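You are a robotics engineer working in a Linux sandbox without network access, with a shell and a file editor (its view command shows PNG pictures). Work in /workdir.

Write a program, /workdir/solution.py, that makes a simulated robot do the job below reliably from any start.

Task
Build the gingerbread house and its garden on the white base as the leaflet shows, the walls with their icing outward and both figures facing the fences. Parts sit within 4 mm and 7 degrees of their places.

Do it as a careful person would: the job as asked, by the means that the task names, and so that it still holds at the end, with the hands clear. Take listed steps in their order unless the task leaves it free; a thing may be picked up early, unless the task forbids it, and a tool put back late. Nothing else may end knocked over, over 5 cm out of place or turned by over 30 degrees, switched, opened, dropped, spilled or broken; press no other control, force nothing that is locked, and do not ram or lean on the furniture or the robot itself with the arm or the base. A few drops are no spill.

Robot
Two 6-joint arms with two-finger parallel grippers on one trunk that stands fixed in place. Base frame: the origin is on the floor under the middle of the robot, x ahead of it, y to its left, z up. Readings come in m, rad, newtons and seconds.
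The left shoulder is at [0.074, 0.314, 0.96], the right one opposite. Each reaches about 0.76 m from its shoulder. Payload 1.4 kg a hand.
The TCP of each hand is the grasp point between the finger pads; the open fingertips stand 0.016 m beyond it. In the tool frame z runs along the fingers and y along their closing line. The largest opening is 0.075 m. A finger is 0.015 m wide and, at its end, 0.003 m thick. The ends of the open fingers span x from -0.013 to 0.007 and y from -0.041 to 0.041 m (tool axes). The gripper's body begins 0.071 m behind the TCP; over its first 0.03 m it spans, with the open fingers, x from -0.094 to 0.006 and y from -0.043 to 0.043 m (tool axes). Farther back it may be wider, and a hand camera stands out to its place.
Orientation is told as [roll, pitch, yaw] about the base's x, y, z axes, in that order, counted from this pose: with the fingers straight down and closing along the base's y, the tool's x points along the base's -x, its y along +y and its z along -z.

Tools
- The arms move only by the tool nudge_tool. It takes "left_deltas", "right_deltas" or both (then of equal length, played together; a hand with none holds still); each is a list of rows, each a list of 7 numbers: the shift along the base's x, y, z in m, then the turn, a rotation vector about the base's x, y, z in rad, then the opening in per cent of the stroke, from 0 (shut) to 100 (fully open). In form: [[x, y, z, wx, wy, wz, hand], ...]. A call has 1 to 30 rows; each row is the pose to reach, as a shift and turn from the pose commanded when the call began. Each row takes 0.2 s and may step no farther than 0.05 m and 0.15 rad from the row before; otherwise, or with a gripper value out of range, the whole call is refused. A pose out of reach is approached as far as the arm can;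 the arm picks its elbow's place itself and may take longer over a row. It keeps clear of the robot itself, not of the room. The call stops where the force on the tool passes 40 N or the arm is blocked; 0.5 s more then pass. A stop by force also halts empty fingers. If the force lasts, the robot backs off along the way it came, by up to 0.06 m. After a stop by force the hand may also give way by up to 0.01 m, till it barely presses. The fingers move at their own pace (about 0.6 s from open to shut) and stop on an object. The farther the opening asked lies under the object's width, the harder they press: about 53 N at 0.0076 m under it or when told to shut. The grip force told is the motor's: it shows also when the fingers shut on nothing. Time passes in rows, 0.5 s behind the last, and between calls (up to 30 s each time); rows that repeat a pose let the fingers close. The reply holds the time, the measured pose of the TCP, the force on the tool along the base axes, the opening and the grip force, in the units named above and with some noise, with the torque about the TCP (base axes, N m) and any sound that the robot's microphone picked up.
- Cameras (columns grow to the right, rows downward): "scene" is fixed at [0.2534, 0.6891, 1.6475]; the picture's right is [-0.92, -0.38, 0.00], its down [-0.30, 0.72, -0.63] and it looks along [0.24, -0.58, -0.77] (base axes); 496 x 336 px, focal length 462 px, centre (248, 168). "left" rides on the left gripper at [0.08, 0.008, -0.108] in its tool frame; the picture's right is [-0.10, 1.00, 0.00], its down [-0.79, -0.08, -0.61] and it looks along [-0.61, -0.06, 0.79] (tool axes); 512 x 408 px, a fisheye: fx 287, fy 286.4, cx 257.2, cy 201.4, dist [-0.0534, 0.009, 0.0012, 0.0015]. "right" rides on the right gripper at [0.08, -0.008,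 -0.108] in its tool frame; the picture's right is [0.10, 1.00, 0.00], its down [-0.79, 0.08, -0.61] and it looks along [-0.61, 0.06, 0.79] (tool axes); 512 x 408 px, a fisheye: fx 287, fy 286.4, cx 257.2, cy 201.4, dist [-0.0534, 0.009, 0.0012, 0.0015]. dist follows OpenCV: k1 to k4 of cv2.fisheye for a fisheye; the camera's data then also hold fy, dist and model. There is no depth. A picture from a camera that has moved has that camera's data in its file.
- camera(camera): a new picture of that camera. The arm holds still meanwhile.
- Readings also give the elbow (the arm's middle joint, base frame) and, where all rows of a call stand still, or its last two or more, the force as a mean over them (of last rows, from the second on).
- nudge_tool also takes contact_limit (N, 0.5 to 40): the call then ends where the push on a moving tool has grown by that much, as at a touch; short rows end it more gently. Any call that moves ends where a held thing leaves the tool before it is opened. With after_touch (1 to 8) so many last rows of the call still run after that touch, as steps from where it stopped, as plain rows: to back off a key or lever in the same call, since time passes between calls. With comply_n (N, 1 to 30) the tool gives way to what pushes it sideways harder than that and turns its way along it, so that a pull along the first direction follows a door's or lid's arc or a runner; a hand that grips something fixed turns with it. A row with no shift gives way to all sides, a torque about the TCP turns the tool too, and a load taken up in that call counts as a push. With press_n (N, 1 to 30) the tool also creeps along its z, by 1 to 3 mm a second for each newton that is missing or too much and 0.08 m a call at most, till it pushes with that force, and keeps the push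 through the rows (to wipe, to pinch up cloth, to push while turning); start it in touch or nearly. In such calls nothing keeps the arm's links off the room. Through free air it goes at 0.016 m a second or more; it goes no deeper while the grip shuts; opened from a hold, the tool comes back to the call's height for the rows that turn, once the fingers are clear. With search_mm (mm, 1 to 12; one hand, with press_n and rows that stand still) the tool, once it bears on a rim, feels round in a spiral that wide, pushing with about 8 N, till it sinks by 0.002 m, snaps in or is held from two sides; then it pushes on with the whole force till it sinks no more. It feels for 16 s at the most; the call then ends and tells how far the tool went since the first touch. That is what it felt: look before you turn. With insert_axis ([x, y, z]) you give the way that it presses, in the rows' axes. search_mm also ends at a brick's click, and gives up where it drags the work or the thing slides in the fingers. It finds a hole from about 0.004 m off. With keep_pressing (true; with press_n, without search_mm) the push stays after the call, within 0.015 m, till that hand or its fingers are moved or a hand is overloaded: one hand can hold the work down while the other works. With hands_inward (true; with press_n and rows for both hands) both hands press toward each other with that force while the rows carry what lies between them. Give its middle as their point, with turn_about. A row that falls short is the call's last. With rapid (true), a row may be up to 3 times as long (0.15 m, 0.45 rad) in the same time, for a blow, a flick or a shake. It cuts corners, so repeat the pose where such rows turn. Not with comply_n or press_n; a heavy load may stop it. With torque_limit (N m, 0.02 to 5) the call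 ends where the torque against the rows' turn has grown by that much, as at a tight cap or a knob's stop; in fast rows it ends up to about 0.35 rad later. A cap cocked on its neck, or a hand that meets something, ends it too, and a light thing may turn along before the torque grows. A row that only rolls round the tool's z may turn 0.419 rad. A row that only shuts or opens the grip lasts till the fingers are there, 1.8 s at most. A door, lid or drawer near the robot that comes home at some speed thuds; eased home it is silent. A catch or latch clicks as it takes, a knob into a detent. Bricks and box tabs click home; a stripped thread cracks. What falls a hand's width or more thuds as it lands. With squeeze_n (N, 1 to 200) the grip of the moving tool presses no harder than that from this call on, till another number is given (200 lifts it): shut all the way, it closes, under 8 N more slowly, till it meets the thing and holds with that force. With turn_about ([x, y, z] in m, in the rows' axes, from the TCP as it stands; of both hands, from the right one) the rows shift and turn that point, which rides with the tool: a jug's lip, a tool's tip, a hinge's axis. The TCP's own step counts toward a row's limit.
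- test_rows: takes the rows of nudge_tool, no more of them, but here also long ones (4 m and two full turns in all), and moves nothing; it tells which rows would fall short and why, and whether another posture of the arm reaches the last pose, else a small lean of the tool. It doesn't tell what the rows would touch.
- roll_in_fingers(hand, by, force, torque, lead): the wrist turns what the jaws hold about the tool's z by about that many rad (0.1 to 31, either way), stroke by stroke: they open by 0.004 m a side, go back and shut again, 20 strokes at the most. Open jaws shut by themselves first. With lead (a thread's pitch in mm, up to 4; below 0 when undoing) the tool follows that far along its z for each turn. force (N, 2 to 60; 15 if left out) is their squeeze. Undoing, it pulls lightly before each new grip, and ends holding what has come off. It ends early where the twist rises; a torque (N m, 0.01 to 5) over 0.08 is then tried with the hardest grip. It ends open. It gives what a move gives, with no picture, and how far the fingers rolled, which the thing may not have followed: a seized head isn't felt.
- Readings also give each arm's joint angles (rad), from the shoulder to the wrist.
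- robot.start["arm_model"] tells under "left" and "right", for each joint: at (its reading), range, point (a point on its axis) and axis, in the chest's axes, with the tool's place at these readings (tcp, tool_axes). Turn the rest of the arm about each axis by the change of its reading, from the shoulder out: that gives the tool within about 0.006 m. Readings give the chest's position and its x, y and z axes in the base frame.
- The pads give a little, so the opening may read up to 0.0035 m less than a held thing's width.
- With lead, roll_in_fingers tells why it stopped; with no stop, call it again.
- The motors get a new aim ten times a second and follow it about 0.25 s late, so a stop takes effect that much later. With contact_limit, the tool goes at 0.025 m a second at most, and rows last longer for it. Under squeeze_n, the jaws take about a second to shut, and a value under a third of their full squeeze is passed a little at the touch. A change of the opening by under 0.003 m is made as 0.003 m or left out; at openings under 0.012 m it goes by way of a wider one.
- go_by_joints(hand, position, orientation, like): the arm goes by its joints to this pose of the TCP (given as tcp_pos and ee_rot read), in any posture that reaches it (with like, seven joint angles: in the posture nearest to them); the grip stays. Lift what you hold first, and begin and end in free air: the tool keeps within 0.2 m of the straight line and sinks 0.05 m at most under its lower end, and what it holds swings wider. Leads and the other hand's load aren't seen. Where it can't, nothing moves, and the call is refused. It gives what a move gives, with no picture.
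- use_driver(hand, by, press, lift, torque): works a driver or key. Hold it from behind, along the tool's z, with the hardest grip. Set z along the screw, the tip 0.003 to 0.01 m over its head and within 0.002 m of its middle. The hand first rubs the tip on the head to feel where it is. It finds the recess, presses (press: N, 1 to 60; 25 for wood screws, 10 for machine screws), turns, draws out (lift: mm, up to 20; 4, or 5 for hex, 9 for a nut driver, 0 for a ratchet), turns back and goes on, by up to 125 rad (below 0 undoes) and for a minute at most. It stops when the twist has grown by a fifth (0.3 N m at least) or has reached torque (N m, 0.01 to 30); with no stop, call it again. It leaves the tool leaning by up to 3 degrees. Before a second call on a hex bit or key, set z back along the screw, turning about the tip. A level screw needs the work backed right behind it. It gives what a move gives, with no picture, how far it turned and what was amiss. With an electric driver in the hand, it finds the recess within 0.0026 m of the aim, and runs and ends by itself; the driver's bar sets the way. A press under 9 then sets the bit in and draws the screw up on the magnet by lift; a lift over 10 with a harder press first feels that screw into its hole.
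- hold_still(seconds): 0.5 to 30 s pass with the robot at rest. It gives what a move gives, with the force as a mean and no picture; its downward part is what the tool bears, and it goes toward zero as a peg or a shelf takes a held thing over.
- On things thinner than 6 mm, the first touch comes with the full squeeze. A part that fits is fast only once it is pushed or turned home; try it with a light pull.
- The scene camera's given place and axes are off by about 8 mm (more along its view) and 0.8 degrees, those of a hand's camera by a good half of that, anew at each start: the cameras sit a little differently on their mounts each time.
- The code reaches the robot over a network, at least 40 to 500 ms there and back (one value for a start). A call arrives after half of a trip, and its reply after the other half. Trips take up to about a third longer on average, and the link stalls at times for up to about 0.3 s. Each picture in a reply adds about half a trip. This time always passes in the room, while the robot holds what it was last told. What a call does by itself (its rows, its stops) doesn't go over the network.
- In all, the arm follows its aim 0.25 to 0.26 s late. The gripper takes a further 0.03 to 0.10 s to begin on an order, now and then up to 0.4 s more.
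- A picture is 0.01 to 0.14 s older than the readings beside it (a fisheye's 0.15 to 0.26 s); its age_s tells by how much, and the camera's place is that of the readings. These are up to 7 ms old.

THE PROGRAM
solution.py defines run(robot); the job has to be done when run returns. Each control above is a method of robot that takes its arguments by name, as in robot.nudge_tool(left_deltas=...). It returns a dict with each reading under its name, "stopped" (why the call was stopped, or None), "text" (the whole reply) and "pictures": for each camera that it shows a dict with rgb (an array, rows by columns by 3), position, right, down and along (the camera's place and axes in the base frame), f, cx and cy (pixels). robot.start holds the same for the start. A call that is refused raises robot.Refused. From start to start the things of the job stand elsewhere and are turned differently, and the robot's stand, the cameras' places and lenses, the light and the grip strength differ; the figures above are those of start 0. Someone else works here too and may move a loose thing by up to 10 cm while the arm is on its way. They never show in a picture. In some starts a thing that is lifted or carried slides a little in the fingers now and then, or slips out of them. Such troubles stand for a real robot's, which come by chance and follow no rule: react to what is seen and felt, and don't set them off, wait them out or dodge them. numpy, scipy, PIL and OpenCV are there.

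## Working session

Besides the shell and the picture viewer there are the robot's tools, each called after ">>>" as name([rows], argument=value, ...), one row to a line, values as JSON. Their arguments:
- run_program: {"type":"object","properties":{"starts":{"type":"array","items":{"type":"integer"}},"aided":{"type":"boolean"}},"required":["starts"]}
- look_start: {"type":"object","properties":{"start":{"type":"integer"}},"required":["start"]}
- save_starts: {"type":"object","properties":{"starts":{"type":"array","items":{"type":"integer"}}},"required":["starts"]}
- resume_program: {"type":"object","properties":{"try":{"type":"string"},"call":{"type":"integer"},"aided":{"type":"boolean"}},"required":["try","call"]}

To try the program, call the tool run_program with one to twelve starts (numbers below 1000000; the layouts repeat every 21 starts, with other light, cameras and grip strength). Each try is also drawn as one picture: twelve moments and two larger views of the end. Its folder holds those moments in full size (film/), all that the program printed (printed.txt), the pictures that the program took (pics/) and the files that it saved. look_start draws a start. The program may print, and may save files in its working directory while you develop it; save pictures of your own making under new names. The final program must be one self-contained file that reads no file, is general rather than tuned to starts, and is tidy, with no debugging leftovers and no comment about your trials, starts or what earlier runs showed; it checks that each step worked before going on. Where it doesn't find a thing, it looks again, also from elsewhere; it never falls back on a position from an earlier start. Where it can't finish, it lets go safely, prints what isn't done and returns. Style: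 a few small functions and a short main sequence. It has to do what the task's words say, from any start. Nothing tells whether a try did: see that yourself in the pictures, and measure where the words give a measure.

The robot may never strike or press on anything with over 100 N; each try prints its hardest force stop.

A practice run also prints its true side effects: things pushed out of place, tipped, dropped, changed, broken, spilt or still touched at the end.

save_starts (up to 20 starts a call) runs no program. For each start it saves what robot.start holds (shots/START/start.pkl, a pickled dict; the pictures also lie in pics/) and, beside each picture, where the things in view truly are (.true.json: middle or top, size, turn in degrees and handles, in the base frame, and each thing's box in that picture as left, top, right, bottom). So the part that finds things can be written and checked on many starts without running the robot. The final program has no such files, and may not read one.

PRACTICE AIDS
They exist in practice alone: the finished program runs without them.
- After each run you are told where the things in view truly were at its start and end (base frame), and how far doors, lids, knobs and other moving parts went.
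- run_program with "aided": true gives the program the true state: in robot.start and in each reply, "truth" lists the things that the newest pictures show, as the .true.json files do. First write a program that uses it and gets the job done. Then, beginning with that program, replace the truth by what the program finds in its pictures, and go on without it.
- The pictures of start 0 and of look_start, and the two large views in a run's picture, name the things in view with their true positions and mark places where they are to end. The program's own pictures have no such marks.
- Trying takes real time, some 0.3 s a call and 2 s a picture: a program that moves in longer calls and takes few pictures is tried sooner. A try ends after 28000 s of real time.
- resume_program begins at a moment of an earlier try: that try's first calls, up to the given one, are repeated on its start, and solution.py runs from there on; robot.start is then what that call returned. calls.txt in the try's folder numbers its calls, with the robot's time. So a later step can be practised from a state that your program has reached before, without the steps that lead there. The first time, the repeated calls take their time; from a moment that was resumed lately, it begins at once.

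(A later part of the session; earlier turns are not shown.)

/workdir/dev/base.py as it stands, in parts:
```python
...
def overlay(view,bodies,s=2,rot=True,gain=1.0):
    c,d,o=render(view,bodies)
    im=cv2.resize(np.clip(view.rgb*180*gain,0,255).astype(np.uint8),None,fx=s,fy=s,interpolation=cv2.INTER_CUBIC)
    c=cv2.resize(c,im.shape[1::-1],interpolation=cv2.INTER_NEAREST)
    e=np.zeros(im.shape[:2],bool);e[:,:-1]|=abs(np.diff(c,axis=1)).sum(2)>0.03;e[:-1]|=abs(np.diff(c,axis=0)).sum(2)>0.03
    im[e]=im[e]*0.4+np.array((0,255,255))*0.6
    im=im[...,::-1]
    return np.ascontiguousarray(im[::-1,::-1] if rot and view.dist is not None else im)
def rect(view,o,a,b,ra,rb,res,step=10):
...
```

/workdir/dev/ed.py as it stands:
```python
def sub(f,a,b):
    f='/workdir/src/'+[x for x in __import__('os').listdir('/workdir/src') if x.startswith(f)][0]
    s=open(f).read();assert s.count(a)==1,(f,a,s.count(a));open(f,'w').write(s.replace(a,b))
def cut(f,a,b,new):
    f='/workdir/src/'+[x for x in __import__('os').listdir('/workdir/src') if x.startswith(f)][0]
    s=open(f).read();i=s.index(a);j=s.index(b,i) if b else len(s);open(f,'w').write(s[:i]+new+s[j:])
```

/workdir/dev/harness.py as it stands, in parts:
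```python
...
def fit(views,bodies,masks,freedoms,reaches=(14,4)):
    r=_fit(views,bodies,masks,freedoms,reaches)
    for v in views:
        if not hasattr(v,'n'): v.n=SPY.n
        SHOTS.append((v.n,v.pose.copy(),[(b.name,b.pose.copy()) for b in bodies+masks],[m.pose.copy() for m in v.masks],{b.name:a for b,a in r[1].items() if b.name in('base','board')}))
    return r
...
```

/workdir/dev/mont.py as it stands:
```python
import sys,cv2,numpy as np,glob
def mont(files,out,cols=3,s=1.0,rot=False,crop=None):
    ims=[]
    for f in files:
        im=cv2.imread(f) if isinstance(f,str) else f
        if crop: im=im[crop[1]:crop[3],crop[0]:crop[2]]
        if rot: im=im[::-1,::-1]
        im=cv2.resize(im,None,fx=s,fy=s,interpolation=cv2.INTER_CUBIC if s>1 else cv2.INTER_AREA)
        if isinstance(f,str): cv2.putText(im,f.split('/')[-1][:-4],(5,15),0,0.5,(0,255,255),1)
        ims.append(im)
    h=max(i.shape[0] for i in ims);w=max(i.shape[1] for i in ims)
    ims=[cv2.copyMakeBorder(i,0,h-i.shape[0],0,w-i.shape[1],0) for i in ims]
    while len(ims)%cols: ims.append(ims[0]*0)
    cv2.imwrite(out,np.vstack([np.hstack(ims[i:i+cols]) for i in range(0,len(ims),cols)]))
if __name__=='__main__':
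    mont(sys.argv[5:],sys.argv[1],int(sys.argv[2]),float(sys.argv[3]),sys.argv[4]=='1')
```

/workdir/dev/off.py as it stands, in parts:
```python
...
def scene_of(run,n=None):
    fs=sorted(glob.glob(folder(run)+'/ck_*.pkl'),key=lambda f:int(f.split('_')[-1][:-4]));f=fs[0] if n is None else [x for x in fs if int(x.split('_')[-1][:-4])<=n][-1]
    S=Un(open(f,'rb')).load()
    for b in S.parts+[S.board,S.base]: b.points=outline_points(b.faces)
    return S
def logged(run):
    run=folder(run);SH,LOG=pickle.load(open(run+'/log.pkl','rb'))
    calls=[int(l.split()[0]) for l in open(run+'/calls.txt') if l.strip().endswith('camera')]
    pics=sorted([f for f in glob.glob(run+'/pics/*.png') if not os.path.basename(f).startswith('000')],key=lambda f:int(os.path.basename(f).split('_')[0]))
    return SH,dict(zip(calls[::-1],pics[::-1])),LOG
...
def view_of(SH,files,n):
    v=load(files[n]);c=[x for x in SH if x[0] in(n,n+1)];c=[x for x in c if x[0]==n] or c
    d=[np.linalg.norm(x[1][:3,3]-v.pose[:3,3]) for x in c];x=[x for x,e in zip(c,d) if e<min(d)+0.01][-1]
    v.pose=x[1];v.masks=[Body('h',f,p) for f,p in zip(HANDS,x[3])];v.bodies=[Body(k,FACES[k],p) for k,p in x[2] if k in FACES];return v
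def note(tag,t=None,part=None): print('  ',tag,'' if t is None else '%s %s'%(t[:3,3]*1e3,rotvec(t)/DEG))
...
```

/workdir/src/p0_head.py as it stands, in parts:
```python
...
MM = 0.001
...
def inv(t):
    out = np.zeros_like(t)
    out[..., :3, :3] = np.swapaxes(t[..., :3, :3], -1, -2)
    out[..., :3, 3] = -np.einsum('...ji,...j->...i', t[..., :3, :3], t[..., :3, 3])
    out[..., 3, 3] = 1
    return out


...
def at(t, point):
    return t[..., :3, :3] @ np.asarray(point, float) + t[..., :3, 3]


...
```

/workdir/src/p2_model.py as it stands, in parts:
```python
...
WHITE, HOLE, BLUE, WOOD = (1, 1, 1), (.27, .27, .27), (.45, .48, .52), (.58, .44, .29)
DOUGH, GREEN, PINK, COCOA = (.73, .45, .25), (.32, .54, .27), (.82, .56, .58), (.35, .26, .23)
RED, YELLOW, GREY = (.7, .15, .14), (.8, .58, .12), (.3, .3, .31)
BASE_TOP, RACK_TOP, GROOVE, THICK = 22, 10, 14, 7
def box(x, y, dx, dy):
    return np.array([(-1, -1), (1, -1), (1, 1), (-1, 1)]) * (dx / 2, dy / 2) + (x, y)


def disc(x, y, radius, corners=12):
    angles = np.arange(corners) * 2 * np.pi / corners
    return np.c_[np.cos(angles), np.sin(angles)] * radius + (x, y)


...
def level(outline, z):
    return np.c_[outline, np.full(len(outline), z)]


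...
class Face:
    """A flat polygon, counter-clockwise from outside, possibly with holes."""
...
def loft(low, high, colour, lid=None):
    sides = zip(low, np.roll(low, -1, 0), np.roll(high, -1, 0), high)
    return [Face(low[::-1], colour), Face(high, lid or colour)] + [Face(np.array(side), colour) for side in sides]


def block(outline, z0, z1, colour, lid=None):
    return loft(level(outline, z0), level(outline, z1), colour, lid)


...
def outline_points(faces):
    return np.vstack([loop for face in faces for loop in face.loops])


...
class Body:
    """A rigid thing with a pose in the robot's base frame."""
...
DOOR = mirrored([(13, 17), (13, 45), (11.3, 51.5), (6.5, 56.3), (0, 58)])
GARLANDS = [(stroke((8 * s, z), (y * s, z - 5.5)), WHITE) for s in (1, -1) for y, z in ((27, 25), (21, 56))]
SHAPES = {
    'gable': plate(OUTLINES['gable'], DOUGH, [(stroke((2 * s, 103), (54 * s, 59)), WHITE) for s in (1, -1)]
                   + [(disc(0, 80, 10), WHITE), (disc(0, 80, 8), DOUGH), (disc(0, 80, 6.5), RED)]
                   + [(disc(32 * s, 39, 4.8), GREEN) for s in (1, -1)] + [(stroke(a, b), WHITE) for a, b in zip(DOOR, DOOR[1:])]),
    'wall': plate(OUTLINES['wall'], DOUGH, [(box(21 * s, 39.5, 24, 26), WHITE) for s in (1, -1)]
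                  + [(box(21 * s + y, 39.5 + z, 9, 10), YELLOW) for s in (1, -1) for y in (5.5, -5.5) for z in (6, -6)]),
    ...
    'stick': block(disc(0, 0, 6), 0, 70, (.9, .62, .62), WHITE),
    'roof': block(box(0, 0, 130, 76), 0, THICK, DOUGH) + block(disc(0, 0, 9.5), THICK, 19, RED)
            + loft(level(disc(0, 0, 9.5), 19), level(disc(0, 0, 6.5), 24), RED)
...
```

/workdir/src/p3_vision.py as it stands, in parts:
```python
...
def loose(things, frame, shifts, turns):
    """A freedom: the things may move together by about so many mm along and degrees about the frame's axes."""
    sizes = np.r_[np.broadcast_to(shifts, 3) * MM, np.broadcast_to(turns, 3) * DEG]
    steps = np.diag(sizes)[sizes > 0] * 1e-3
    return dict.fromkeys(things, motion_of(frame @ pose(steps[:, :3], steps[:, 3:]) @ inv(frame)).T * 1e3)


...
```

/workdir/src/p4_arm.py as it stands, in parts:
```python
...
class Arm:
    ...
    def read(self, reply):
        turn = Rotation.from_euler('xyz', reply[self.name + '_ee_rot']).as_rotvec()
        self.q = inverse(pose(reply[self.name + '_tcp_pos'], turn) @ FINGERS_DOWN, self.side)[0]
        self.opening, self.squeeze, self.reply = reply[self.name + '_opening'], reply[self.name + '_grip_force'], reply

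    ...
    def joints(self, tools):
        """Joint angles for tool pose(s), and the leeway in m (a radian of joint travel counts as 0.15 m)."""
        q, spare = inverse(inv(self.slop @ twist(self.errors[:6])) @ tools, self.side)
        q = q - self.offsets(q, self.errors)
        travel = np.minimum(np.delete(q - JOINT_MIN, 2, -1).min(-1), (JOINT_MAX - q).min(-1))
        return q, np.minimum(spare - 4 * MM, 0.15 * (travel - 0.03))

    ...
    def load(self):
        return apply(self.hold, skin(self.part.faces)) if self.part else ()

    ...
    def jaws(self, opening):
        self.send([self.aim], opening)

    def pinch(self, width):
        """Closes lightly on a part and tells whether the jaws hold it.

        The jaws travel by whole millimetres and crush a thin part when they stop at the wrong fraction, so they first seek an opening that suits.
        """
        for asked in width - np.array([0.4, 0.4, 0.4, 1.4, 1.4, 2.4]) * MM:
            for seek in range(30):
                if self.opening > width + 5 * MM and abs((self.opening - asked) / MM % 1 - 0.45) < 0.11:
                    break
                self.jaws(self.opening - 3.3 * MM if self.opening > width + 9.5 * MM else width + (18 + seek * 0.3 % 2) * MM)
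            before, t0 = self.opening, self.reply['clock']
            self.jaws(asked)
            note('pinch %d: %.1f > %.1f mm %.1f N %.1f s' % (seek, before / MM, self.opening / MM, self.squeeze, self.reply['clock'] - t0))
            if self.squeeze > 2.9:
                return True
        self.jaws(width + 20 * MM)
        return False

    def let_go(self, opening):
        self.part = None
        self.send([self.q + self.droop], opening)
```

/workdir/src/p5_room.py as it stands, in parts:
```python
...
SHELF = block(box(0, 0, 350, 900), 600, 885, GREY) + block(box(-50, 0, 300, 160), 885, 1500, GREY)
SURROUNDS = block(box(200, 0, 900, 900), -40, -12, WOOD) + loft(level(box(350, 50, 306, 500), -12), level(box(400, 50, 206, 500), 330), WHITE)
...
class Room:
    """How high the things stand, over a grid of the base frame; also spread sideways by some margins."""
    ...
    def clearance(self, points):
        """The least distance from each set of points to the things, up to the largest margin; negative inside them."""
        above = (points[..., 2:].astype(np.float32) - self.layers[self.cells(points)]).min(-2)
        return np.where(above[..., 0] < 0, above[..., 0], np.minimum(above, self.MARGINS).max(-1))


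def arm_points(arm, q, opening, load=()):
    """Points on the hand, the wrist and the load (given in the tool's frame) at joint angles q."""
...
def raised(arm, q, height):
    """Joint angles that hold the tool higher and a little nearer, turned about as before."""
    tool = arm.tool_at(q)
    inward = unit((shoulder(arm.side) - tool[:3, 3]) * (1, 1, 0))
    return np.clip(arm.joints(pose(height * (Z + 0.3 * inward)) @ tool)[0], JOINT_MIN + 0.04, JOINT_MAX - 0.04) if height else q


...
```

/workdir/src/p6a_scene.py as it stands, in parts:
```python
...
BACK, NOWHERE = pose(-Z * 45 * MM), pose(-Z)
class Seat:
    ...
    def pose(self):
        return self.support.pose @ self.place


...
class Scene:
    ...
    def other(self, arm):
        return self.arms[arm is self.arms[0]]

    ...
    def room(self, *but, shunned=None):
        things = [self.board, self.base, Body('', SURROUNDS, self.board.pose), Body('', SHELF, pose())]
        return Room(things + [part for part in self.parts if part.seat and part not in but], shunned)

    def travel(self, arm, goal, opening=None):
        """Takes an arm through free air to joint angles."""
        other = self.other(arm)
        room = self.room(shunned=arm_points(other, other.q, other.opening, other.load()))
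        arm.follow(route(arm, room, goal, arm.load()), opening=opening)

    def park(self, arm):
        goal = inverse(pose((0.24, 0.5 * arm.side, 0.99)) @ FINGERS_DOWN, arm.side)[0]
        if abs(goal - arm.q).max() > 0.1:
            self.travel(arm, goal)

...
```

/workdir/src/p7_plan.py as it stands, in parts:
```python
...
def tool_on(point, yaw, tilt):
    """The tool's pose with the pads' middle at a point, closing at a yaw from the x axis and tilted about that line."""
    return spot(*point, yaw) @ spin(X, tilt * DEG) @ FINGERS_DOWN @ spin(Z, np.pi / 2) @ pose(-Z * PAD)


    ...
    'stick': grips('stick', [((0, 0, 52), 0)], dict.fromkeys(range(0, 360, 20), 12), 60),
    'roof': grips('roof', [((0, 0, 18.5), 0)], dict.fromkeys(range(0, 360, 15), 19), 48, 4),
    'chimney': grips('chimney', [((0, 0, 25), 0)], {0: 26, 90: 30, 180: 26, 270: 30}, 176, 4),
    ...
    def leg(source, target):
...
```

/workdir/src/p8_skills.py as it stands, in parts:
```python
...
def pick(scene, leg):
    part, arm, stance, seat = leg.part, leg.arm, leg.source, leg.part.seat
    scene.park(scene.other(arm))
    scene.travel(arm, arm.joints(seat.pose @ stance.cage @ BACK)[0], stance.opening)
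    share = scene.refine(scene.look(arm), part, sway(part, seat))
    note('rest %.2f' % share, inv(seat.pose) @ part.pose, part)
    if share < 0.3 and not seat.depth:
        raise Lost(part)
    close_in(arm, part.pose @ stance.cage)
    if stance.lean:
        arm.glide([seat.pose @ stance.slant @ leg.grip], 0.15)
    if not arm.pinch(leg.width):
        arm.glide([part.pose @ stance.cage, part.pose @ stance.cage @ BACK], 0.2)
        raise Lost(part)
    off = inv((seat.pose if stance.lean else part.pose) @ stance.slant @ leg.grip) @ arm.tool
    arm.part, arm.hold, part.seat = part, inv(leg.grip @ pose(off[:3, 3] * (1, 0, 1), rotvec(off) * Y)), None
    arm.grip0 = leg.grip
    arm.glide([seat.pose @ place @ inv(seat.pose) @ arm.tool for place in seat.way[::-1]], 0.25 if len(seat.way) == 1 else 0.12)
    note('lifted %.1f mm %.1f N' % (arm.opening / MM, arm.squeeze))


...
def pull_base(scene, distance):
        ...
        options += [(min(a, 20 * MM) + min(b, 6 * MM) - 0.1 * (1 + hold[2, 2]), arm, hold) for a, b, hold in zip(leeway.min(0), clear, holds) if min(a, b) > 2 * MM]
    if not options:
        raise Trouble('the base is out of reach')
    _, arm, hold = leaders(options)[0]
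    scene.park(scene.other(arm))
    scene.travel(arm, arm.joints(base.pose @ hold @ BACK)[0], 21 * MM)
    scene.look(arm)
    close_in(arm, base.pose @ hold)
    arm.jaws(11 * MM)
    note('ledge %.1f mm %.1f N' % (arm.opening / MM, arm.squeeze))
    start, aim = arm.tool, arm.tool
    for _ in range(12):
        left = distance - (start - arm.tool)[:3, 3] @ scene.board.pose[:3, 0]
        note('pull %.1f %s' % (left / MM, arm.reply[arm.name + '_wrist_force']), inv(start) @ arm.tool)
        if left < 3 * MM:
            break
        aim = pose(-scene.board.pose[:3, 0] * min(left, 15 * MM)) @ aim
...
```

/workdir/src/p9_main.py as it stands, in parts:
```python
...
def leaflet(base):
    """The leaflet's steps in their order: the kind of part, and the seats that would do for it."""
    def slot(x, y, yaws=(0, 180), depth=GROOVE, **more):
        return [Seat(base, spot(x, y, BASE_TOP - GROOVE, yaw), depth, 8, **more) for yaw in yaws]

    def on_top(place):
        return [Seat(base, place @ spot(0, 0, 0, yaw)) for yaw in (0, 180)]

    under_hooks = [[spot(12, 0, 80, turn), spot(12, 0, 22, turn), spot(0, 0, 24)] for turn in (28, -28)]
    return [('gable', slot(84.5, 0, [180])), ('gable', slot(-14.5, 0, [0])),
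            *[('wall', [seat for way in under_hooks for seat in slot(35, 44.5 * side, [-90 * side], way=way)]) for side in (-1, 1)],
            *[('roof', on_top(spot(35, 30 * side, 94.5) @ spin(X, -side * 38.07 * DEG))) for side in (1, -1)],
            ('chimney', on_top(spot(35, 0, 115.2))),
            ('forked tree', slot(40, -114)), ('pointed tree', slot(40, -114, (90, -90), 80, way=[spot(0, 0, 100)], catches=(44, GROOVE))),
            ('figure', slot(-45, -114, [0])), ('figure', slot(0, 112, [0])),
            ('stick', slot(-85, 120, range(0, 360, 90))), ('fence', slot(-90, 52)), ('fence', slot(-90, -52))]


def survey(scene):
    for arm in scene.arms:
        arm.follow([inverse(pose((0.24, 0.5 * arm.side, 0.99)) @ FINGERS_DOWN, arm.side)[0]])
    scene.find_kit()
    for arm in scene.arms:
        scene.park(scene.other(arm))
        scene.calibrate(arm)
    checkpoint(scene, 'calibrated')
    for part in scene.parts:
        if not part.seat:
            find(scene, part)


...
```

View /workdir/tmp/m.png

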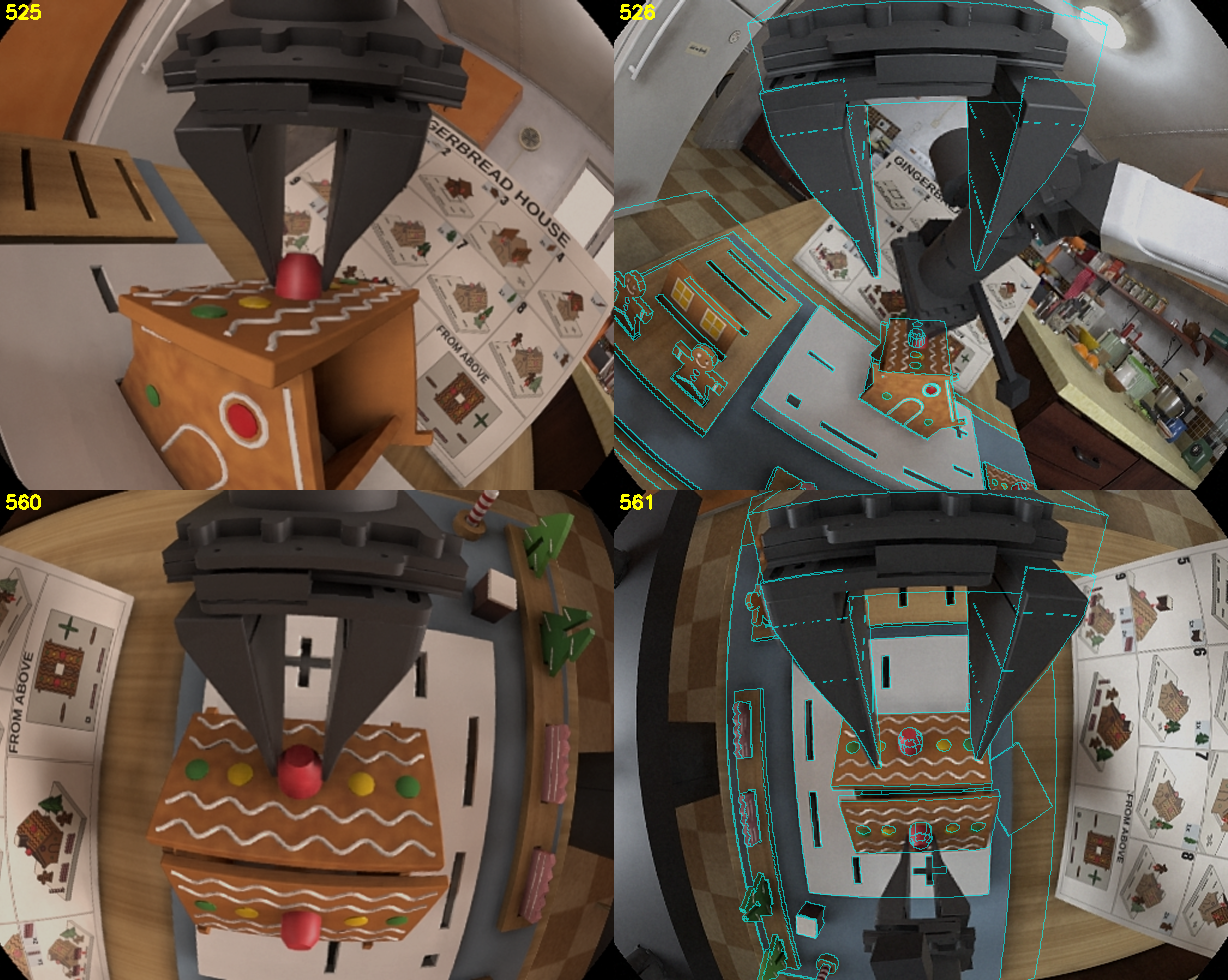

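```bash
cd /workdir; cat dev/face.py; cat dev/base.py; grep -n "camera" runs/032_start11/calls.txt | awk '{print $1}' | cut -d: -f2 | head -20 | tr '\n' ' '
```

```text
# usage: face.py run:n:index[:x,y,z,yaw] ... ; rectifies the visible face of a part (at a nominal pose on the base if given) with the model drawn
sys_argv=__import__('sys').argv[1:];__import__('sys').argv=['x'];exec(open('/workdir/dev/refit.py').read());ims=[]
for a in sys_argv:
    run,n,i,*w=a.split(':');SH,files=logged(run);V,B=state(SH,files,int(n));v=V[-1];p=B[2+int(i)]
    if w: p.pose=B[1].pose@spot(*map(float,w[0].split(',')))
    P=p.pose;name=p.name;s=np.sign((inv(P)@v.pose)[0,3]);v.rgb*=min(2.5,0.8/np.percentile(v.rgb,80))
    W=abs(OUTLINES[name][:,0]).max()+6;H=OUTLINES[name][:,1].max()+8;res=0.25
    im=rect(v,at(P,X*s*3.5*MM),P[:3,1],-P[:3,2],(-W,W),(-H,4),res);ov=im.copy()
    for f in p.faces:
        if f.normal[0]*s>0.9: c=f.corners[0];cv2.polylines(ov,[np.round(np.c_[c[:,1]+W,H-c[:,2]]/res).astype(np.int32)],True,(0,255,0),1)
    im=cv2.addWeighted(im,0.5,ov,0.5,0)
    cv2.putText(im,'%s %s'%(n,'icing' if s<0 else 'back'),(30,30),0,0.5,(0,255,255),1);ims.append(im)
H=max(i.shape[0] for i in ims);cv2.imwrite('/workdir/tmp/m.png',np.hstack([np.pad(i,((0,H-i.shape[0]),(0,4),(0,0))) for i in ims]))
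import sys,pickle,json,glob,os,time
for f in [os.path.basename(f)[:-3] for f in sorted(glob.glob("/workdir/src/p*.py"))]: exec(compile(open(f'/workdir/src/{f}.py').read().replace('        self.colour = np.array(colour, np.float32)','        self.colour = np.array(colour, np.float32);self.corners=[corners,*holes]'),f,'exec'))
sys.path.insert(0,'/workdir/dev')
from mont import mont
np.set_printoptions(precision=1,suppress=True,linewidth=200)
def toolof(r,n): return pose(r[n+'_tcp_pos'],Rotation.from_euler('xyz',r[n+'_ee_rot']).as_rotvec())@FINGERS_DOWN
ORG={0:(.61,.05),1:(.51,-.1),2:(.46,-.1),3:(.56,-.05),4:(.56,-.05),5:(.61,0),6:(.46,-.05),7:(.46,-.05),8:(.56,0),9:(.61,-.1),10:(.56,-.05),11:(.46,0),12:(.56,-.05),13:(.61,.05),14:(.51,0),15:(.51,.1),16:(.61,0),17:(.56,0),18:(.51,-.05),19:(.51,-.1)}
MOUNT={'left':pose(np.array([79.9,7.7,-106.75])*MM,np.array([-496.7,-547.4,1601.8])*MM),'right':pose(np.array([79.9,-7.2,-106.7])*MM,np.array([-533.8,-483.7,1415.2])*MM)}
def load(f):
    p=json.load(open(f[:-4]+'.json'));p['rgb']=cv2.imread(f)[...,::-1];return View(p)
def kit(start):
    K=pose((*ORG[start%21],0.752))
    return [Body('board',BOARD,K),Body('base',BASE,K)]+[Body(k,SHAPES[k],K@pose((x*MM,y*MM,0))) for k,x,y in RACKED]
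def overlay(view,bodies,s=2,rot=True,gain=1.0):
    c,d,o=render(view,bodies)
    im=cv2.resize(np.clip(view.rgb*180*gain,0,255).astype(np.uint8),None,fx=s,fy=s,interpolation=cv2.INTER_CUBIC)
    c=cv2.resize(c,im.shape[1::-1],interpolation=cv2.INTER_NEAREST)
    e=np.zeros(im.shape[:2],bool);e[:,:-1]|=abs(np.diff(c,axis=1)).sum(2)>0.03;e[:-1]|=abs(np.diff(c,axis=0)).sum(2)>0.03
    im[e]=im[e]*0.4+np.array((0,255,255))*0.6
    im=im[...,::-1]
    return np.ascontiguousarray(im[::-1,::-1] if rot and view.dist is not None else im)
def rect(view,o,a,b,ra,rb,res,step=10):
    A,B=np.meshgrid(np.arange(ra[0],ra[1],res),np.arange(rb[0],rb[1],res))
    P=np.array(o)+(A[...,None]*np.array(a)+B[...,None]*np.array(b))*MM
    uv=view.project(P.reshape(-1,3)).reshape(*A.shape,2).astype(np.float32)
    im=np.clip(cv2.remap(view.rgb*180,uv[...,0],uv[...,1],cv2.INTER_CUBIC),0,255).astype(np.uint8)[...,::-1].copy();ov=im.copy()
    for v in np.arange(np.ceil(ra[0]/step)*step,ra[1],step):
        x=int(round((v-ra[0])/res));cv2.line(ov,(x,0),(x,im.shape[0]),(255,255,0),1);cv2.putText(im,'%d'%v,(x+2,12),0,0.38,(255,255,255),1)
    for v in np.arange(np.ceil(rb[0]/step)*step,rb[1],step):
        y=int(round((v-rb[0])/res));cv2.line(ov,(0,y),(im.shape[1],y),(255,255,0),1);cv2.putText(im,'%d'%v,(2,y-2),0,0.38,(255,255,255),1)
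    return cv2.addWeighted(im,0.75,ov,0.25,0)
def scatter(x,y,c=None,size=(300,220),title=''):
    im=np.full((size[1],size[0],3),255,np.uint8);x=np.array(x,float);y=np.array(y,float)
    x0,x1,y0,y1=x.min(),x.max()+1e-9,y.min(),y.max()+1e-9
    for i in range(len(x)):
        cv2.circle(im,(int(15+(x[i]-x0)/(x1-x0)*(size[0]-30)),int(size[1]-20-(y[i]-y0)/(y1-y0)*(size[1]-40))),3,(0,0,255) if c is not None and c[i]>0 else (255,0,0),-1)
    cv2.putText(im,'%s y %.1f..%.1f'%(title,y0,y1),(4,12),0,0.42,(0,0,0),1);cv2.putText(im,'x %.2f..%.2f'%(x0,x1),(4,size[1]-4),0,0.42,(0,0,0),1);cv2.rectangle(im,(0,0),(size[0]-1,size[1]-1),(0,0,0))
    return im
4 6 9 11 13 15 20 22 25 27 29 31 33 35 37 39 42 86 87 89 
```

```bash
cd /workdir; cat > tmp/r1.py <<'E'
exec(open('/workdir/dev/off.py').read())
SH,files,LOG=logged('032_11');ims=[]
for n,i in ((512,None),(546,None),(571,None),(572,None)):
    v=view_of(SH,files,n);v.rgb*=0.8/np.percentile(v.rgb,80)
    roofs=[b for b in v.bodies if b.name=='roof']
    p=min(roofs,key=lambda b:np.linalg.norm(b.middle-v.pose[:3,3]-0.18*v.pose[:3,2]));P=p.pose
    im=rect(v,at(P,Z*7.5*MM),P[:3,0],-P[:3,1],(-72,72),(-45,45),0.24);cv2.rectangle(im,(int(7/.24),int(7/.24)),(int(137/.24),int(83/.24)),(0,255,0));ims.append(im)
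mont(ims,'/workdir/tmp/m.png',2)
E
python3 tmp/r1.py
```

```text
(no output)
```

View /workdir/tmp/m.png

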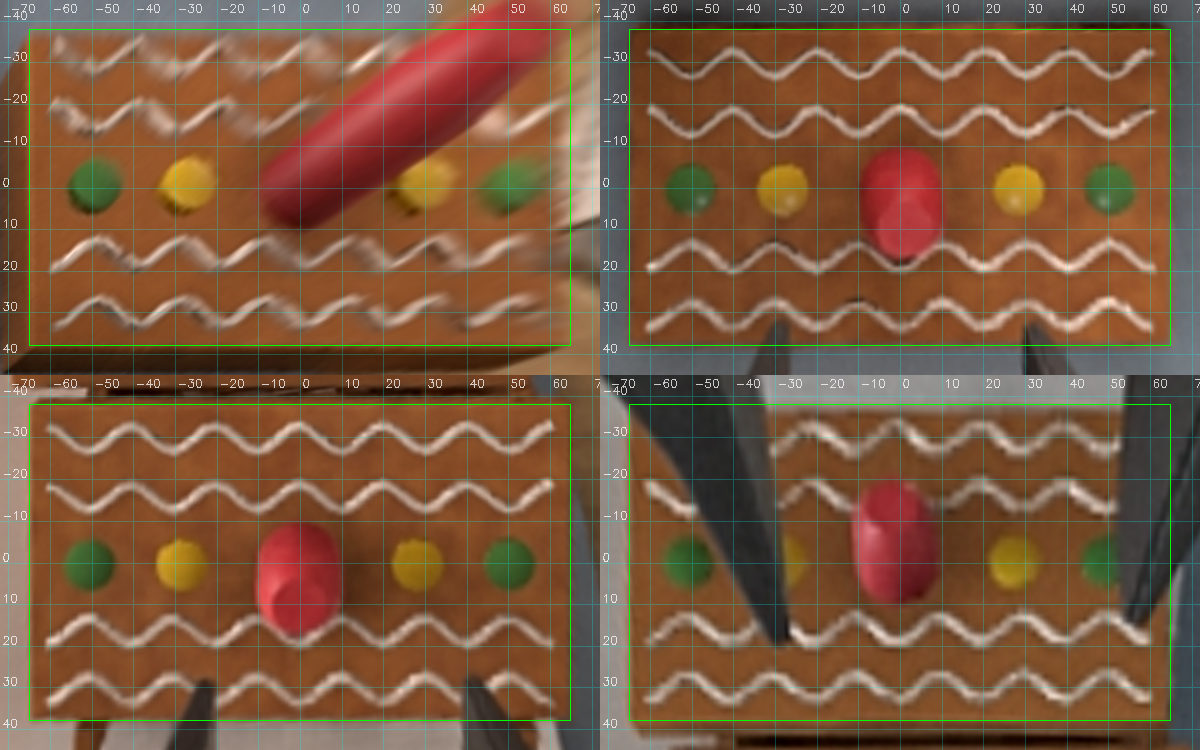

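```bash
cd /workdir; cat > tmp/e1.py <<'E'
exec(open('dev/ed.py').read())
sub('p2',"""GARLANDS =""","""WAVE = np.c_[np.linspace(-60.5, 60.5, 37), 2.8 * np.cos(np.linspace(0, 12 * np.pi, 37))]
WAVES = [np.vstack([WAVE + (0, y - 1.1), WAVE[::-1] + (0, y + 1.1)]) * s for y in (16, 30.3) for s in (1, -1)]
GARLANDS =""")
cut('p2',"    'roof': block(","    'chimney'","""    'roof': block(box(0, 0, 130, 76), 0, THICK, DOUGH) + block(disc(0, 0, 10), THICK, 17, RED)
            + loft(level(disc(0, 0, 10), 17), level(disc(0, 0, 6.5), 24), RED) + [Face(level(wave, THICK + 0.6), WHITE) for wave in WAVES]
            + [Face(level(disc(x * s, 0, 6.2), THICK + 0.8), tint) for x, tint in ((28.3, YELLOW), (50.3, GREEN)) for s in (1, -1)],
""")
cut('p4',"    def pinch(","    def let_go",'''    def pinch(self, width):
        """Closes lightly on a part and tells whether the jaws hold it.

        Counted from shut, the jaws stop at whole millimetres, under 12 mm at even ones. Asked for a little more than such a stop,
        they go there gently; asked for a little less, they snap at the part and crush it.
        """
        before, t0 = self.opening, self.reply['clock']
        self.jaws(2 * MM * np.floor((width - 0.5 * MM) / (2 * MM)) + (0.5 if width < 13 * MM else 0.3) * MM)
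        note('pinch %.1f > %.1f mm %.1f N %.1f s' % (before / MM, self.opening / MM, self.squeeze, self.reply['clock'] - t0))
        return self.squeeze > 2

''')
sub('p7',"dict.fromkeys(range(0, 360, 15), 19)","dict.fromkeys(range(0, 360, 15), 20)")
E
python3 tmp/e1.py; cat > tmp/p1.py <<'E'
exec(open('/workdir/dev/off.py').read())
S=scene_of('032_0',999);scene=S;distance=0.042
print([ (p.name,(p.middle*1e3).round()) for p in S.parts[11:]],S.base.pose[:3,3])
base, room, shift = scene.base, scene.room(scene.base), pose(-scene.board.pose[:3, 0] * distance)
K=[(y,yaw,tilt) for y in (30, -30) for yaw in (0, 180) for tilt in range(-20, 21, 5)]
holds = np.array([tool_on((-102, y, BASE_TOP), yaw, tilt) for y,yaw,tilt in K])
for arm in scene.arms:
    q, leeway = arm.joints(np.array([base.pose @ holds, base.pose @ holds @ BACK, shift @ base.pose @ holds]))
    clear = room.clearance(arm_points(arm, q, 21 * MM))
    print(arm.name,leeway.min(0)*1e3,clear.min(0)*1e3)
E
python3 tmp/p1.py
```

```text
[('roof', array([ 555., -168.,  764.])), ('roof', array([ 720., -190.,  763.])), ('chimney', array([ 544., -240.,  772.]))] [0.6 0.1 0.8]
left [ 39.1  29.   18.3   7.1  -9.5 -16.7 -29.1 -41.7 -54.6 -35.7 -11.9  -6.2  -1.    3.8   8.2  12.3  16.   19.3  16.2   3.6  -9.5 -23.  -36.8 -50.8 -65.  -79.3 -93.6 -45.7 -31.4 -23.6 -17.9 -13.6  -9.7
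  -6.3  -3.4  -0.9] [ -7.4  -7.   -6.6  -6.1  -5.6  -7.9  -9.3  -4.2   3.1  -7.4  -7.   -6.6  -6.1  -5.6  -6.1  -6.5  -6.9  -7.2  -7.4  -7.   -7.1  -9.2  -1.6   3.9   0.  -16.4  -6.1  -4.1 -10.2  -6.9  -6.1  -5.6  -6.1
  -6.5  -6.9  -7.2]
right [-112.6  -96.   -79.5  -63.4  -47.8  -32.7  -28.7  -26.7  -25.4  -40.7  -54.4  -70.   -86.1 -102.4 -118.7 -135.  -151.2 -167.2  -73.7  -58.5  -43.7  -29.4  -20.   -16.5  -13.5  -11.    -8.9   -8.1
  -21.   -35.2  -49.6  -64.3  -79.2  -94.1 -109.1 -124. ] [-36.2 -20.1  -3.1   0.    4.6  -8.9  -9.1  -7.   -7.2   2.8   1.4  -6.6  -7.8 -32.1 -22.6 -28.2 -33.2  -7.5  -9.    2.6   0.   -9.4  -7.5  -6.1  -6.5  -6.9  -7.2  -8.1 -10.4  -3.2   3.5  -2.4 -28.5
 -25.5 -29.3 -22.7]
```

```bash
cd /workdir; cat > tmp/e2.py <<'E'
exec(open('dev/ed.py').read())
cut('p6a',"        things = [self.board, self.base, Body('', SURROUNDS","    def travel","""        things = [self.board, self.base, Body('', SURROUNDS, self.board.pose), Body('', SHELF, pose())] + [part for part in self.parts if part.seat]
        return Room([thing for thing in things if thing not in but], shunned)

""")
sub('p6a',"""    def park(self""",'''    def ready(self, arm, tool, opening):
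        """Brings the open hand to just before a grip. First the fingers shut once in free air, which sets their count."""
        self.park(self.other(arm))
        rises = np.array([raised(arm, arm.q, height) for height in (0, 0.03, 0.07, 0.12)])
        k = np.argmax(np.minimum(self.room().clearance(arm_points(arm, rises, 0)), 10 * MM))
        if k:
            self.travel(arm, rises[k])
        arm.jaws(0)
        arm.jaws(opening)
        self.travel(arm, arm.joints(tool @ BACK)[0])

    def park(self''')
sub('p8',"""    scene.park(scene.other(arm))
    scene.travel(arm, arm.joints(seat.pose @ stance.cage @ BACK)[0], stance.opening)
""","""    scene.ready(arm, seat.pose @ stance.cage, stance.opening)
""")
sub('p8',"""    if not arm.pinch(leg.width):
""","""    if not arm.pinch(leg.width):
        arm.jaws(stance.opening)
""")
sub('p8',"""    scene.park(scene.other(arm))
    scene.travel(arm, arm.joints(base.pose @ hold @ BACK)[0], 21 * MM)
""","""    scene.ready(arm, base.pose @ hold, 21 * MM)
""")
sub('p8',"arm.jaws(11 * MM)","arm.pinch(14 * MM)")
E
python3 tmp/e2.py; python3 tmp/p1.py | tail -6 | cut -c1-250; cat > tmp/r2.py <<'E'
exec(open('/workdir/dev/off.py').read())
SH,files,LOG=logged('032_11')
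for n,d in ((523,(3.1,1.7,-2.5)),(526,(4.5,1.5,-2.5)),(538,(5.9,2,-3.7)),(543,(1.6,-.8,-.4)),(558,(3.3,1.2,-6.8)),(567,(1.8,1.3,-8.4)),(572,(2.2,1.5,-1))):
    V=[view_of(SH,files,k) for k in (n-1,n)];B=V[1].bodies
    p=min([b for b in B if b.name=='roof'],key=lambda b:np.linalg.norm(b.middle-(0.495,0.03 if n<545 else -0.03,0.86)));true=p.middle-np.array(d)*MM;P0=p.pose
    for vs in (V,V[:1],V[1:]):
      for rs,sc in (((10,4),1),((36,14,4),4)):
        p.pose=P0;g,t=fit(vs,B,[],[loose([p],pose(p.middle),2*sc,2*sc)],rs)[1][p]
        print(n,len(vs),'%.2f'%(g/(t+10)),(p.middle-true)*1e3,end=' | ')
      print()
E
python3 tmp/r2.py
```

```text
left [ 39.1  29.   18.3   7.1  -9.5 -16.7 -29.1 -41.7 -54.6 -35.7 -11.9  -6.2  -1.    3.8   8.2  12.3  16.   19.3  16.2   3.6  -9.5 -23.  -36.8 -50.8 -65.  -79.3 -93.6 -45.7 -31.4 -23.6 -17.9 -13.6  -9.7
  -6.3  -3.4  -0.9] [  3.2   3.6   4.    4.5   5.    4.5   4.1   3.7   3.1   4.    4.    4.    4.5   5.    4.5   4.1   4.    4.    3.2   3.6   4.    4.5   5.    3.9   0.  -16.4  -6.1   4.    4.    4.    4.5   5.    4.5
   4.1   4.    4. ]
right [-112.6  -96.   -79.5  -63.4  -47.8  -32.7  -28.7  -26.7  -25.4  -40.7  -54.4  -70.   -86.1 -102.4 -118.7 -135.  -151.2 -167.2  -73.7  -58.5  -43.7  -29.4  -20.   -16.5  -13.5  -11.    -8.9   -8.1
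  -21.   -35.2  -49.6  -64.3  -79.2  -94.1 -109.1 -124. ] [-36.2 -20.1  -3.1   0.    4.6   4.5   4.1   3.7   3.4   2.8   1.4  -6.6  -7.8 -32.1 -22.6 -28.2 -33.2  -7.5  -9.    2.6   4.    4.5   5.    4.5   4.1   3.7  -0.1   4.    4.    4.    3.5  -2.4
 -25.5 -29.3 -22.7]
523 2 0.36 [ 6.1  1.2 -1.5] | 523 2 0.27 [ 2.4  1.1 -1.2] | 
523 1 0.25 [ 3.3  1.8 -2.7] | 523 1 0.27 [-3.5  0.4  0.3] | 
523 1 0.27 [ 3.4  1.3 -0.9] | 523 1 0.50 [13.8 -4.3 -6.3] | 
526 2 0.58 [ 4.6  1.4 -2.4] | 526 2 0.59 [ 4.6  1.3 -2.4] | 
526 1 0.69 [ 4.7  1.4 -2.5] | 526 1 0.69 [ 4.7  1.4 -2.5] | 
526 1 0.67 [ 4.5 -2.5 -1.1] | 526 1 0.66 [ 7.9 -4.4 -3.2] | 
538 2 0.61 [ 5.3  0.5 -2.1] | 538 2 0.60 [ 5.1  0.4 -1.9] | 
538 1 0.71 [ 8.1  2.4 -4.5] | 538 1 0.71 [ 8.8  2.6 -4.7] | 
538 1 0.70 [ 6.6 -0.2 -2.2] | 538 1 0.72 [12.5 -2.7 -4.6] | 
543 2 0.75 [ 1.3 -0.3 -0.8] | 543 2 0.74 [ 1.3 -0.3 -0.8] | 
543 1 0.74 [ 2.  -0.1 -1.2] | 543 1 0.73 [ 2.2 -0.1 -1.4] | 
543 1 0.72 [ 1.6 -0.8 -0.9] | 543 1 0.74 [ 2.7 -1.2 -1.5] | 
558 2 0.67 [ 3.2  1.4 -5.9] | 558 2 0.70 [ 3.2  1.4 -5.7] | 
558 1 0.92 [ 3.2  1.5 -6.5] | 558 1 0.92 [ 3.1  1.5 -6.4] | 
558 1 0.84 [ 2.7 -1.6 -9.3] | 558 1 0.87 [  2.3  -2.9 -13.3] | 
567 2 0.69 [ 1.8  1.4 -7.2] | 567 2 0.70 [ 1.8  1.4 -7.1] | 
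567 1 0.90 [ 1.8  1.5 -7.8] | 567 1 0.91 [ 1.8  1.5 -7.8] | 
567 1 0.86 [  2.4  -1.5 -10.4] | 567 1 0.89 [  2.   -3.  -15.4] | 
572 2 0.93 [ 1.9  1.3 -1.2] | 572 2 0.93 [ 1.9  1.3 -1.2] | 
572 1 0.91 [ 1.8  1.4 -1.6] | 572 1 0.91 [ 1.8  1.4 -1.6] | 
572 1 0.94 [ 1.9  1.  -2. ] | 572 1 0.94 [ 1.7  0.7 -3. ] | 
```

```bash
cd /workdir; cat > tmp/r3.py <<'E'
exec(open('/workdir/dev/off.py').read())
SH,files,LOG=logged('032_11');ims=[]
for n in (566,567):
    v=view_of(SH,files,n);print(v.pose[:3,3],json.load(open(files[n][:-4]+'.json'))['position'],json.load(open(files[n][:-4]+'.json')).get('age_s'))
    im=overlay(v,v.bodies+v.masks[:3],2.4,gain=min(2,0.75/np.percentile(v.rgb,80)));h,w=im.shape[:2];ims.append(np.ascontiguousarray(im[int(h*.25):,int(w*.22):int(w*.82)]))
mont(ims,'/workdir/tmp/m.png',2)
for n,kw,r in LOG:
    if 550<n<572: a='right';print(n,list(kw),np.array(r[a+'_tcp_pos'])*1e3,r[a+'_wrist_force'],r[a+'_opening'],r[a+'_grip_force'])
E
python3 tmp/r3.py; ls runs/032_start11/pics | tail -3
```

```text
[ 0.5 -0.   1. ] [0.4942, -0.0476, 1.0132] 0.192
[0.5 0.1 1.1] [0.5217, 0.063, 1.1433] 0.223
551 ['right_deltas'] [ 438.4 -245.1  778.3] [-3.6, -1.1, 0.5] 0.039 0.1
552 ['right_deltas'] [ 439.1 -245.6  778.4] [-0.2, 0.1, -0.5] 0.0179 8.6
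553 ['right_deltas'] [ 442.2 -245.7  806.1] [1.6, 1.5, -1.4] 0.0179 8.2
554 ['right_deltas'] [492.9 -51.2 889.8] [0.6, -0.4, -1.4] 0.0179 7.8
555 ['left_deltas'] [493.2 -51.2 890. ] [-0.4, -0.5, -0.7] 0.0179 8.2
556 ['left_deltas'] [493.2 -51.1 890. ] [-1.2, -0.3, -0.2] 0.0179 7.7
559 ['right_deltas'] [495.1 -51.  872.9] [-3.1, -0.5, -0.4] 0.0179 8.4
562 ['right_deltas'] [493.9 -50.2 876.3] [-1.8, -0.6, -1.6] 0.0179 7.9
565 ['right_deltas'] [495.6 -48.7 879.5] [-5.5, -1.3, -0.6] 0.0179 8.4
568 ['right_deltas'] [496.8 -48.  875. ] [-1.7, -0.6, -0.7] 0.0179 8.4
569 ['right_deltas'] [498.4 -47.8 876.7] [-0.8, 0.3, -1.3] 0.039 0.1
570 ['right_deltas'] [502.6 -74.7 914.1] [-0.6, 0.0, 0.0] 0.039 0.0
968_right.png
971_right.json
971_right.png
```

View /workdir/tmp/m.png

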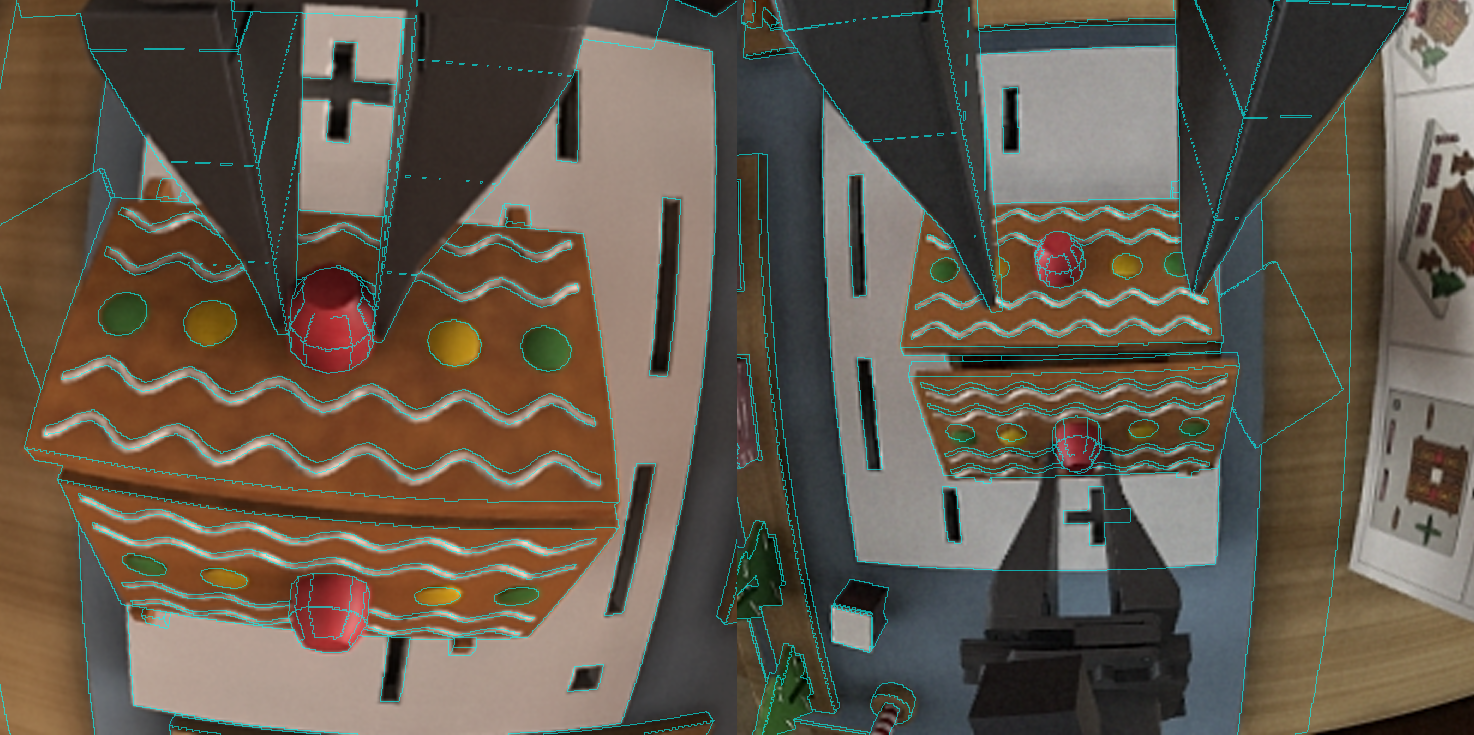

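```bash
cd /workdir; cat > tmp/r4.py <<'E'
exec(open('/workdir/dev/off.py').read())
import copy
SH,files,LOG=logged('032_11')
def scaled(faces,M):
    out=[]
    for f in faces:
        g=copy.copy(f);g.loops=[l@M.T for l in f.loops];out.append(g)
    return out
for n,d in ((526,(4.5,1.5,-2.5)),(538,(5.9,2,-3.7)),(543,(1.6,-.8,-.4)),(567,(1.8,1.3,-8.4)),(572,(2.2,1.5,-1))):
    V=[view_of(SH,files,k) for k in (n-1,n)];B=V[1].bodies
    p=min([b for b in B if b.name=='roof'],key=lambda b:np.linalg.norm(b.middle-(0.495,0.03 if n<545 else -0.03,0.86)));true=p.middle-np.array(d)*MM;P0=p.pose
    ax=(inv(P0)@V[0].masks[0].pose)[:3,1];print(n,'axis',ax*10)
    for nm,a in (('grip',ax),('x',X),('y',Y)):
      for s in (1,.98,.96,.94,.92):
        p.faces=scaled(SHAPES['roof'],np.eye(3)-(1-s)*np.outer(a,a));p.points=outline_points(p.faces)
        p.pose=P0;g,t=fit(V,B,[],[loose([p],pose(p.middle),4,3)],(14,8,4))[1][p]
        print('%s %.2f: %.2f'%(nm,s,g/(t+10)),((p.middle-true)*1e3).round().astype(int),end=' | ')
      print()
E
python3 tmp/r4.py
```

```text
526 axis [-4.9  8.7  0. ]
grip 1.00: 0.59 [ 5  1 -2] | grip 0.98: 0.63 [1 0 0] | grip 0.96: 0.69 [ 0 -1  0] | grip 0.94: 0.69 [ 0 -1  1] | grip 0.92: 0.65 [ 0 -1  1] | 
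x 1.00: 0.59 [ 5  1 -2] | x 0.98: 0.60 [ 1 -1  0] | x 0.96: 0.61 [ 1  0 -1] | x 0.94: 0.61 [-1 -1  1] | x 0.92: 0.62 [-2 -1  1] | 
y 1.00: 0.59 [ 5  1 -2] | y 0.98: 0.65 [1 0 0] | y 0.96: 0.69 [1 0 0] | y 0.94: 0.70 [ 1 -1  0] | y 0.92: 0.67 [ 1 -1  0] | 
538 axis [-4.7  8.8  0.3]
grip 1.00: 0.60 [ 5  1 -2] | grip 0.98: 0.67 [ 5  1 -2] | grip 0.96: 0.70 [ 4  1 -2] | grip 0.94: 0.70 [ 4  1 -2] | grip 0.92: 0.66 [ 4  1 -2] | 
x 1.00: 0.60 [ 5  1 -2] | x 0.98: 0.61 [ 5  1 -2] | x 0.96: 0.62 [ 4  1 -2] | x 0.94: 0.62 [ 3  1 -2] | x 0.92: 0.62 [ 2  0 -1] | 
y 1.00: 0.60 [ 5  1 -2] | y 0.98: 0.66 [ 5  1 -3] | y 0.96: 0.71 [ 5  1 -2] | y 0.94: 0.71 [ 5  1 -2] | y 0.92: 0.69 [ 5  0 -2] | 
543 axis [-4.8  8.7  0.4]
grip 1.00: 0.74 [ 1  0 -1] | grip 0.98: 0.76 [1 0 0] | grip 0.96: 0.70 [ 1 -1  0] | grip 0.94: 0.65 [ 0  0 -1] | grip 0.92: 0.59 [0 0 0] | 
x 1.00: 0.74 [ 1  0 -1] | x 0.98: 0.72 [1 0 0] | x 0.96: 0.73 [ 0 -1  0] | x 0.94: 0.72 [-1 -1  0] | x 0.92: 0.70 [-2 -1  1] | 
y 1.00: 0.74 [ 1  0 -1] | y 0.98: 0.76 [ 1  0 -1] | y 0.96: 0.74 [ 1 -1  0] | y 0.94: 0.67 [ 0 -1  0] | y 0.92: 0.59 [ 0 -1  1] | 
567 axis [10.  -0.1 -0.2]
grip 1.00: 0.70 [ 2  1 -7] | grip 0.98: 0.86 [ 2  1 -4] | grip 0.96: 0.95 [ 2  1 -3] | grip 0.94: 0.92 [ 2  1 -1] | grip 0.92: 0.74 [1 0 0] | 
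x 1.00: 0.70 [ 2  1 -7] | x 0.98: 0.86 [ 2  1 -4] | x 0.96: 0.95 [ 2  1 -3] | x 0.94: 0.92 [ 2  1 -1] | x 0.92: 0.73 [1 0 1] | 
y 1.00: 0.70 [ 2  1 -7] | y 0.98: 0.68 [ 2  2 -6] | y 0.96: 0.60 [ 2  1 -2] | y 0.94: 0.60 [ 2  1 -2] | y 0.92: 0.58 [ 2  1 -1] | 
572 axis [10.  -0.1 -0.3]
grip 1.00: 0.93 [ 2  1 -1] | grip 0.98: 0.91 [ 2  1 -1] | grip 0.96: 0.82 [1 1 0] | grip 0.94: 0.66 [1 1 0] | grip 0.92: 0.55 [2 1 0] | 
x 1.00: 0.93 [ 2  1 -1] | x 0.98: 0.91 [2 1 0] | x 0.96: 0.80 [1 1 0] | x 0.94: 0.64 [2 1 0] | x 0.92: 0.56 [3 1 0] | 
y 1.00: 0.93 [ 2  1 -1] | y 0.98: 0.92 [ 2  1 -1] | y 0.96: 0.91 [2 1 0] | y 0.94: 0.86 [2 2 0] | y 0.92: 0.79 [2 2 1] | 
```

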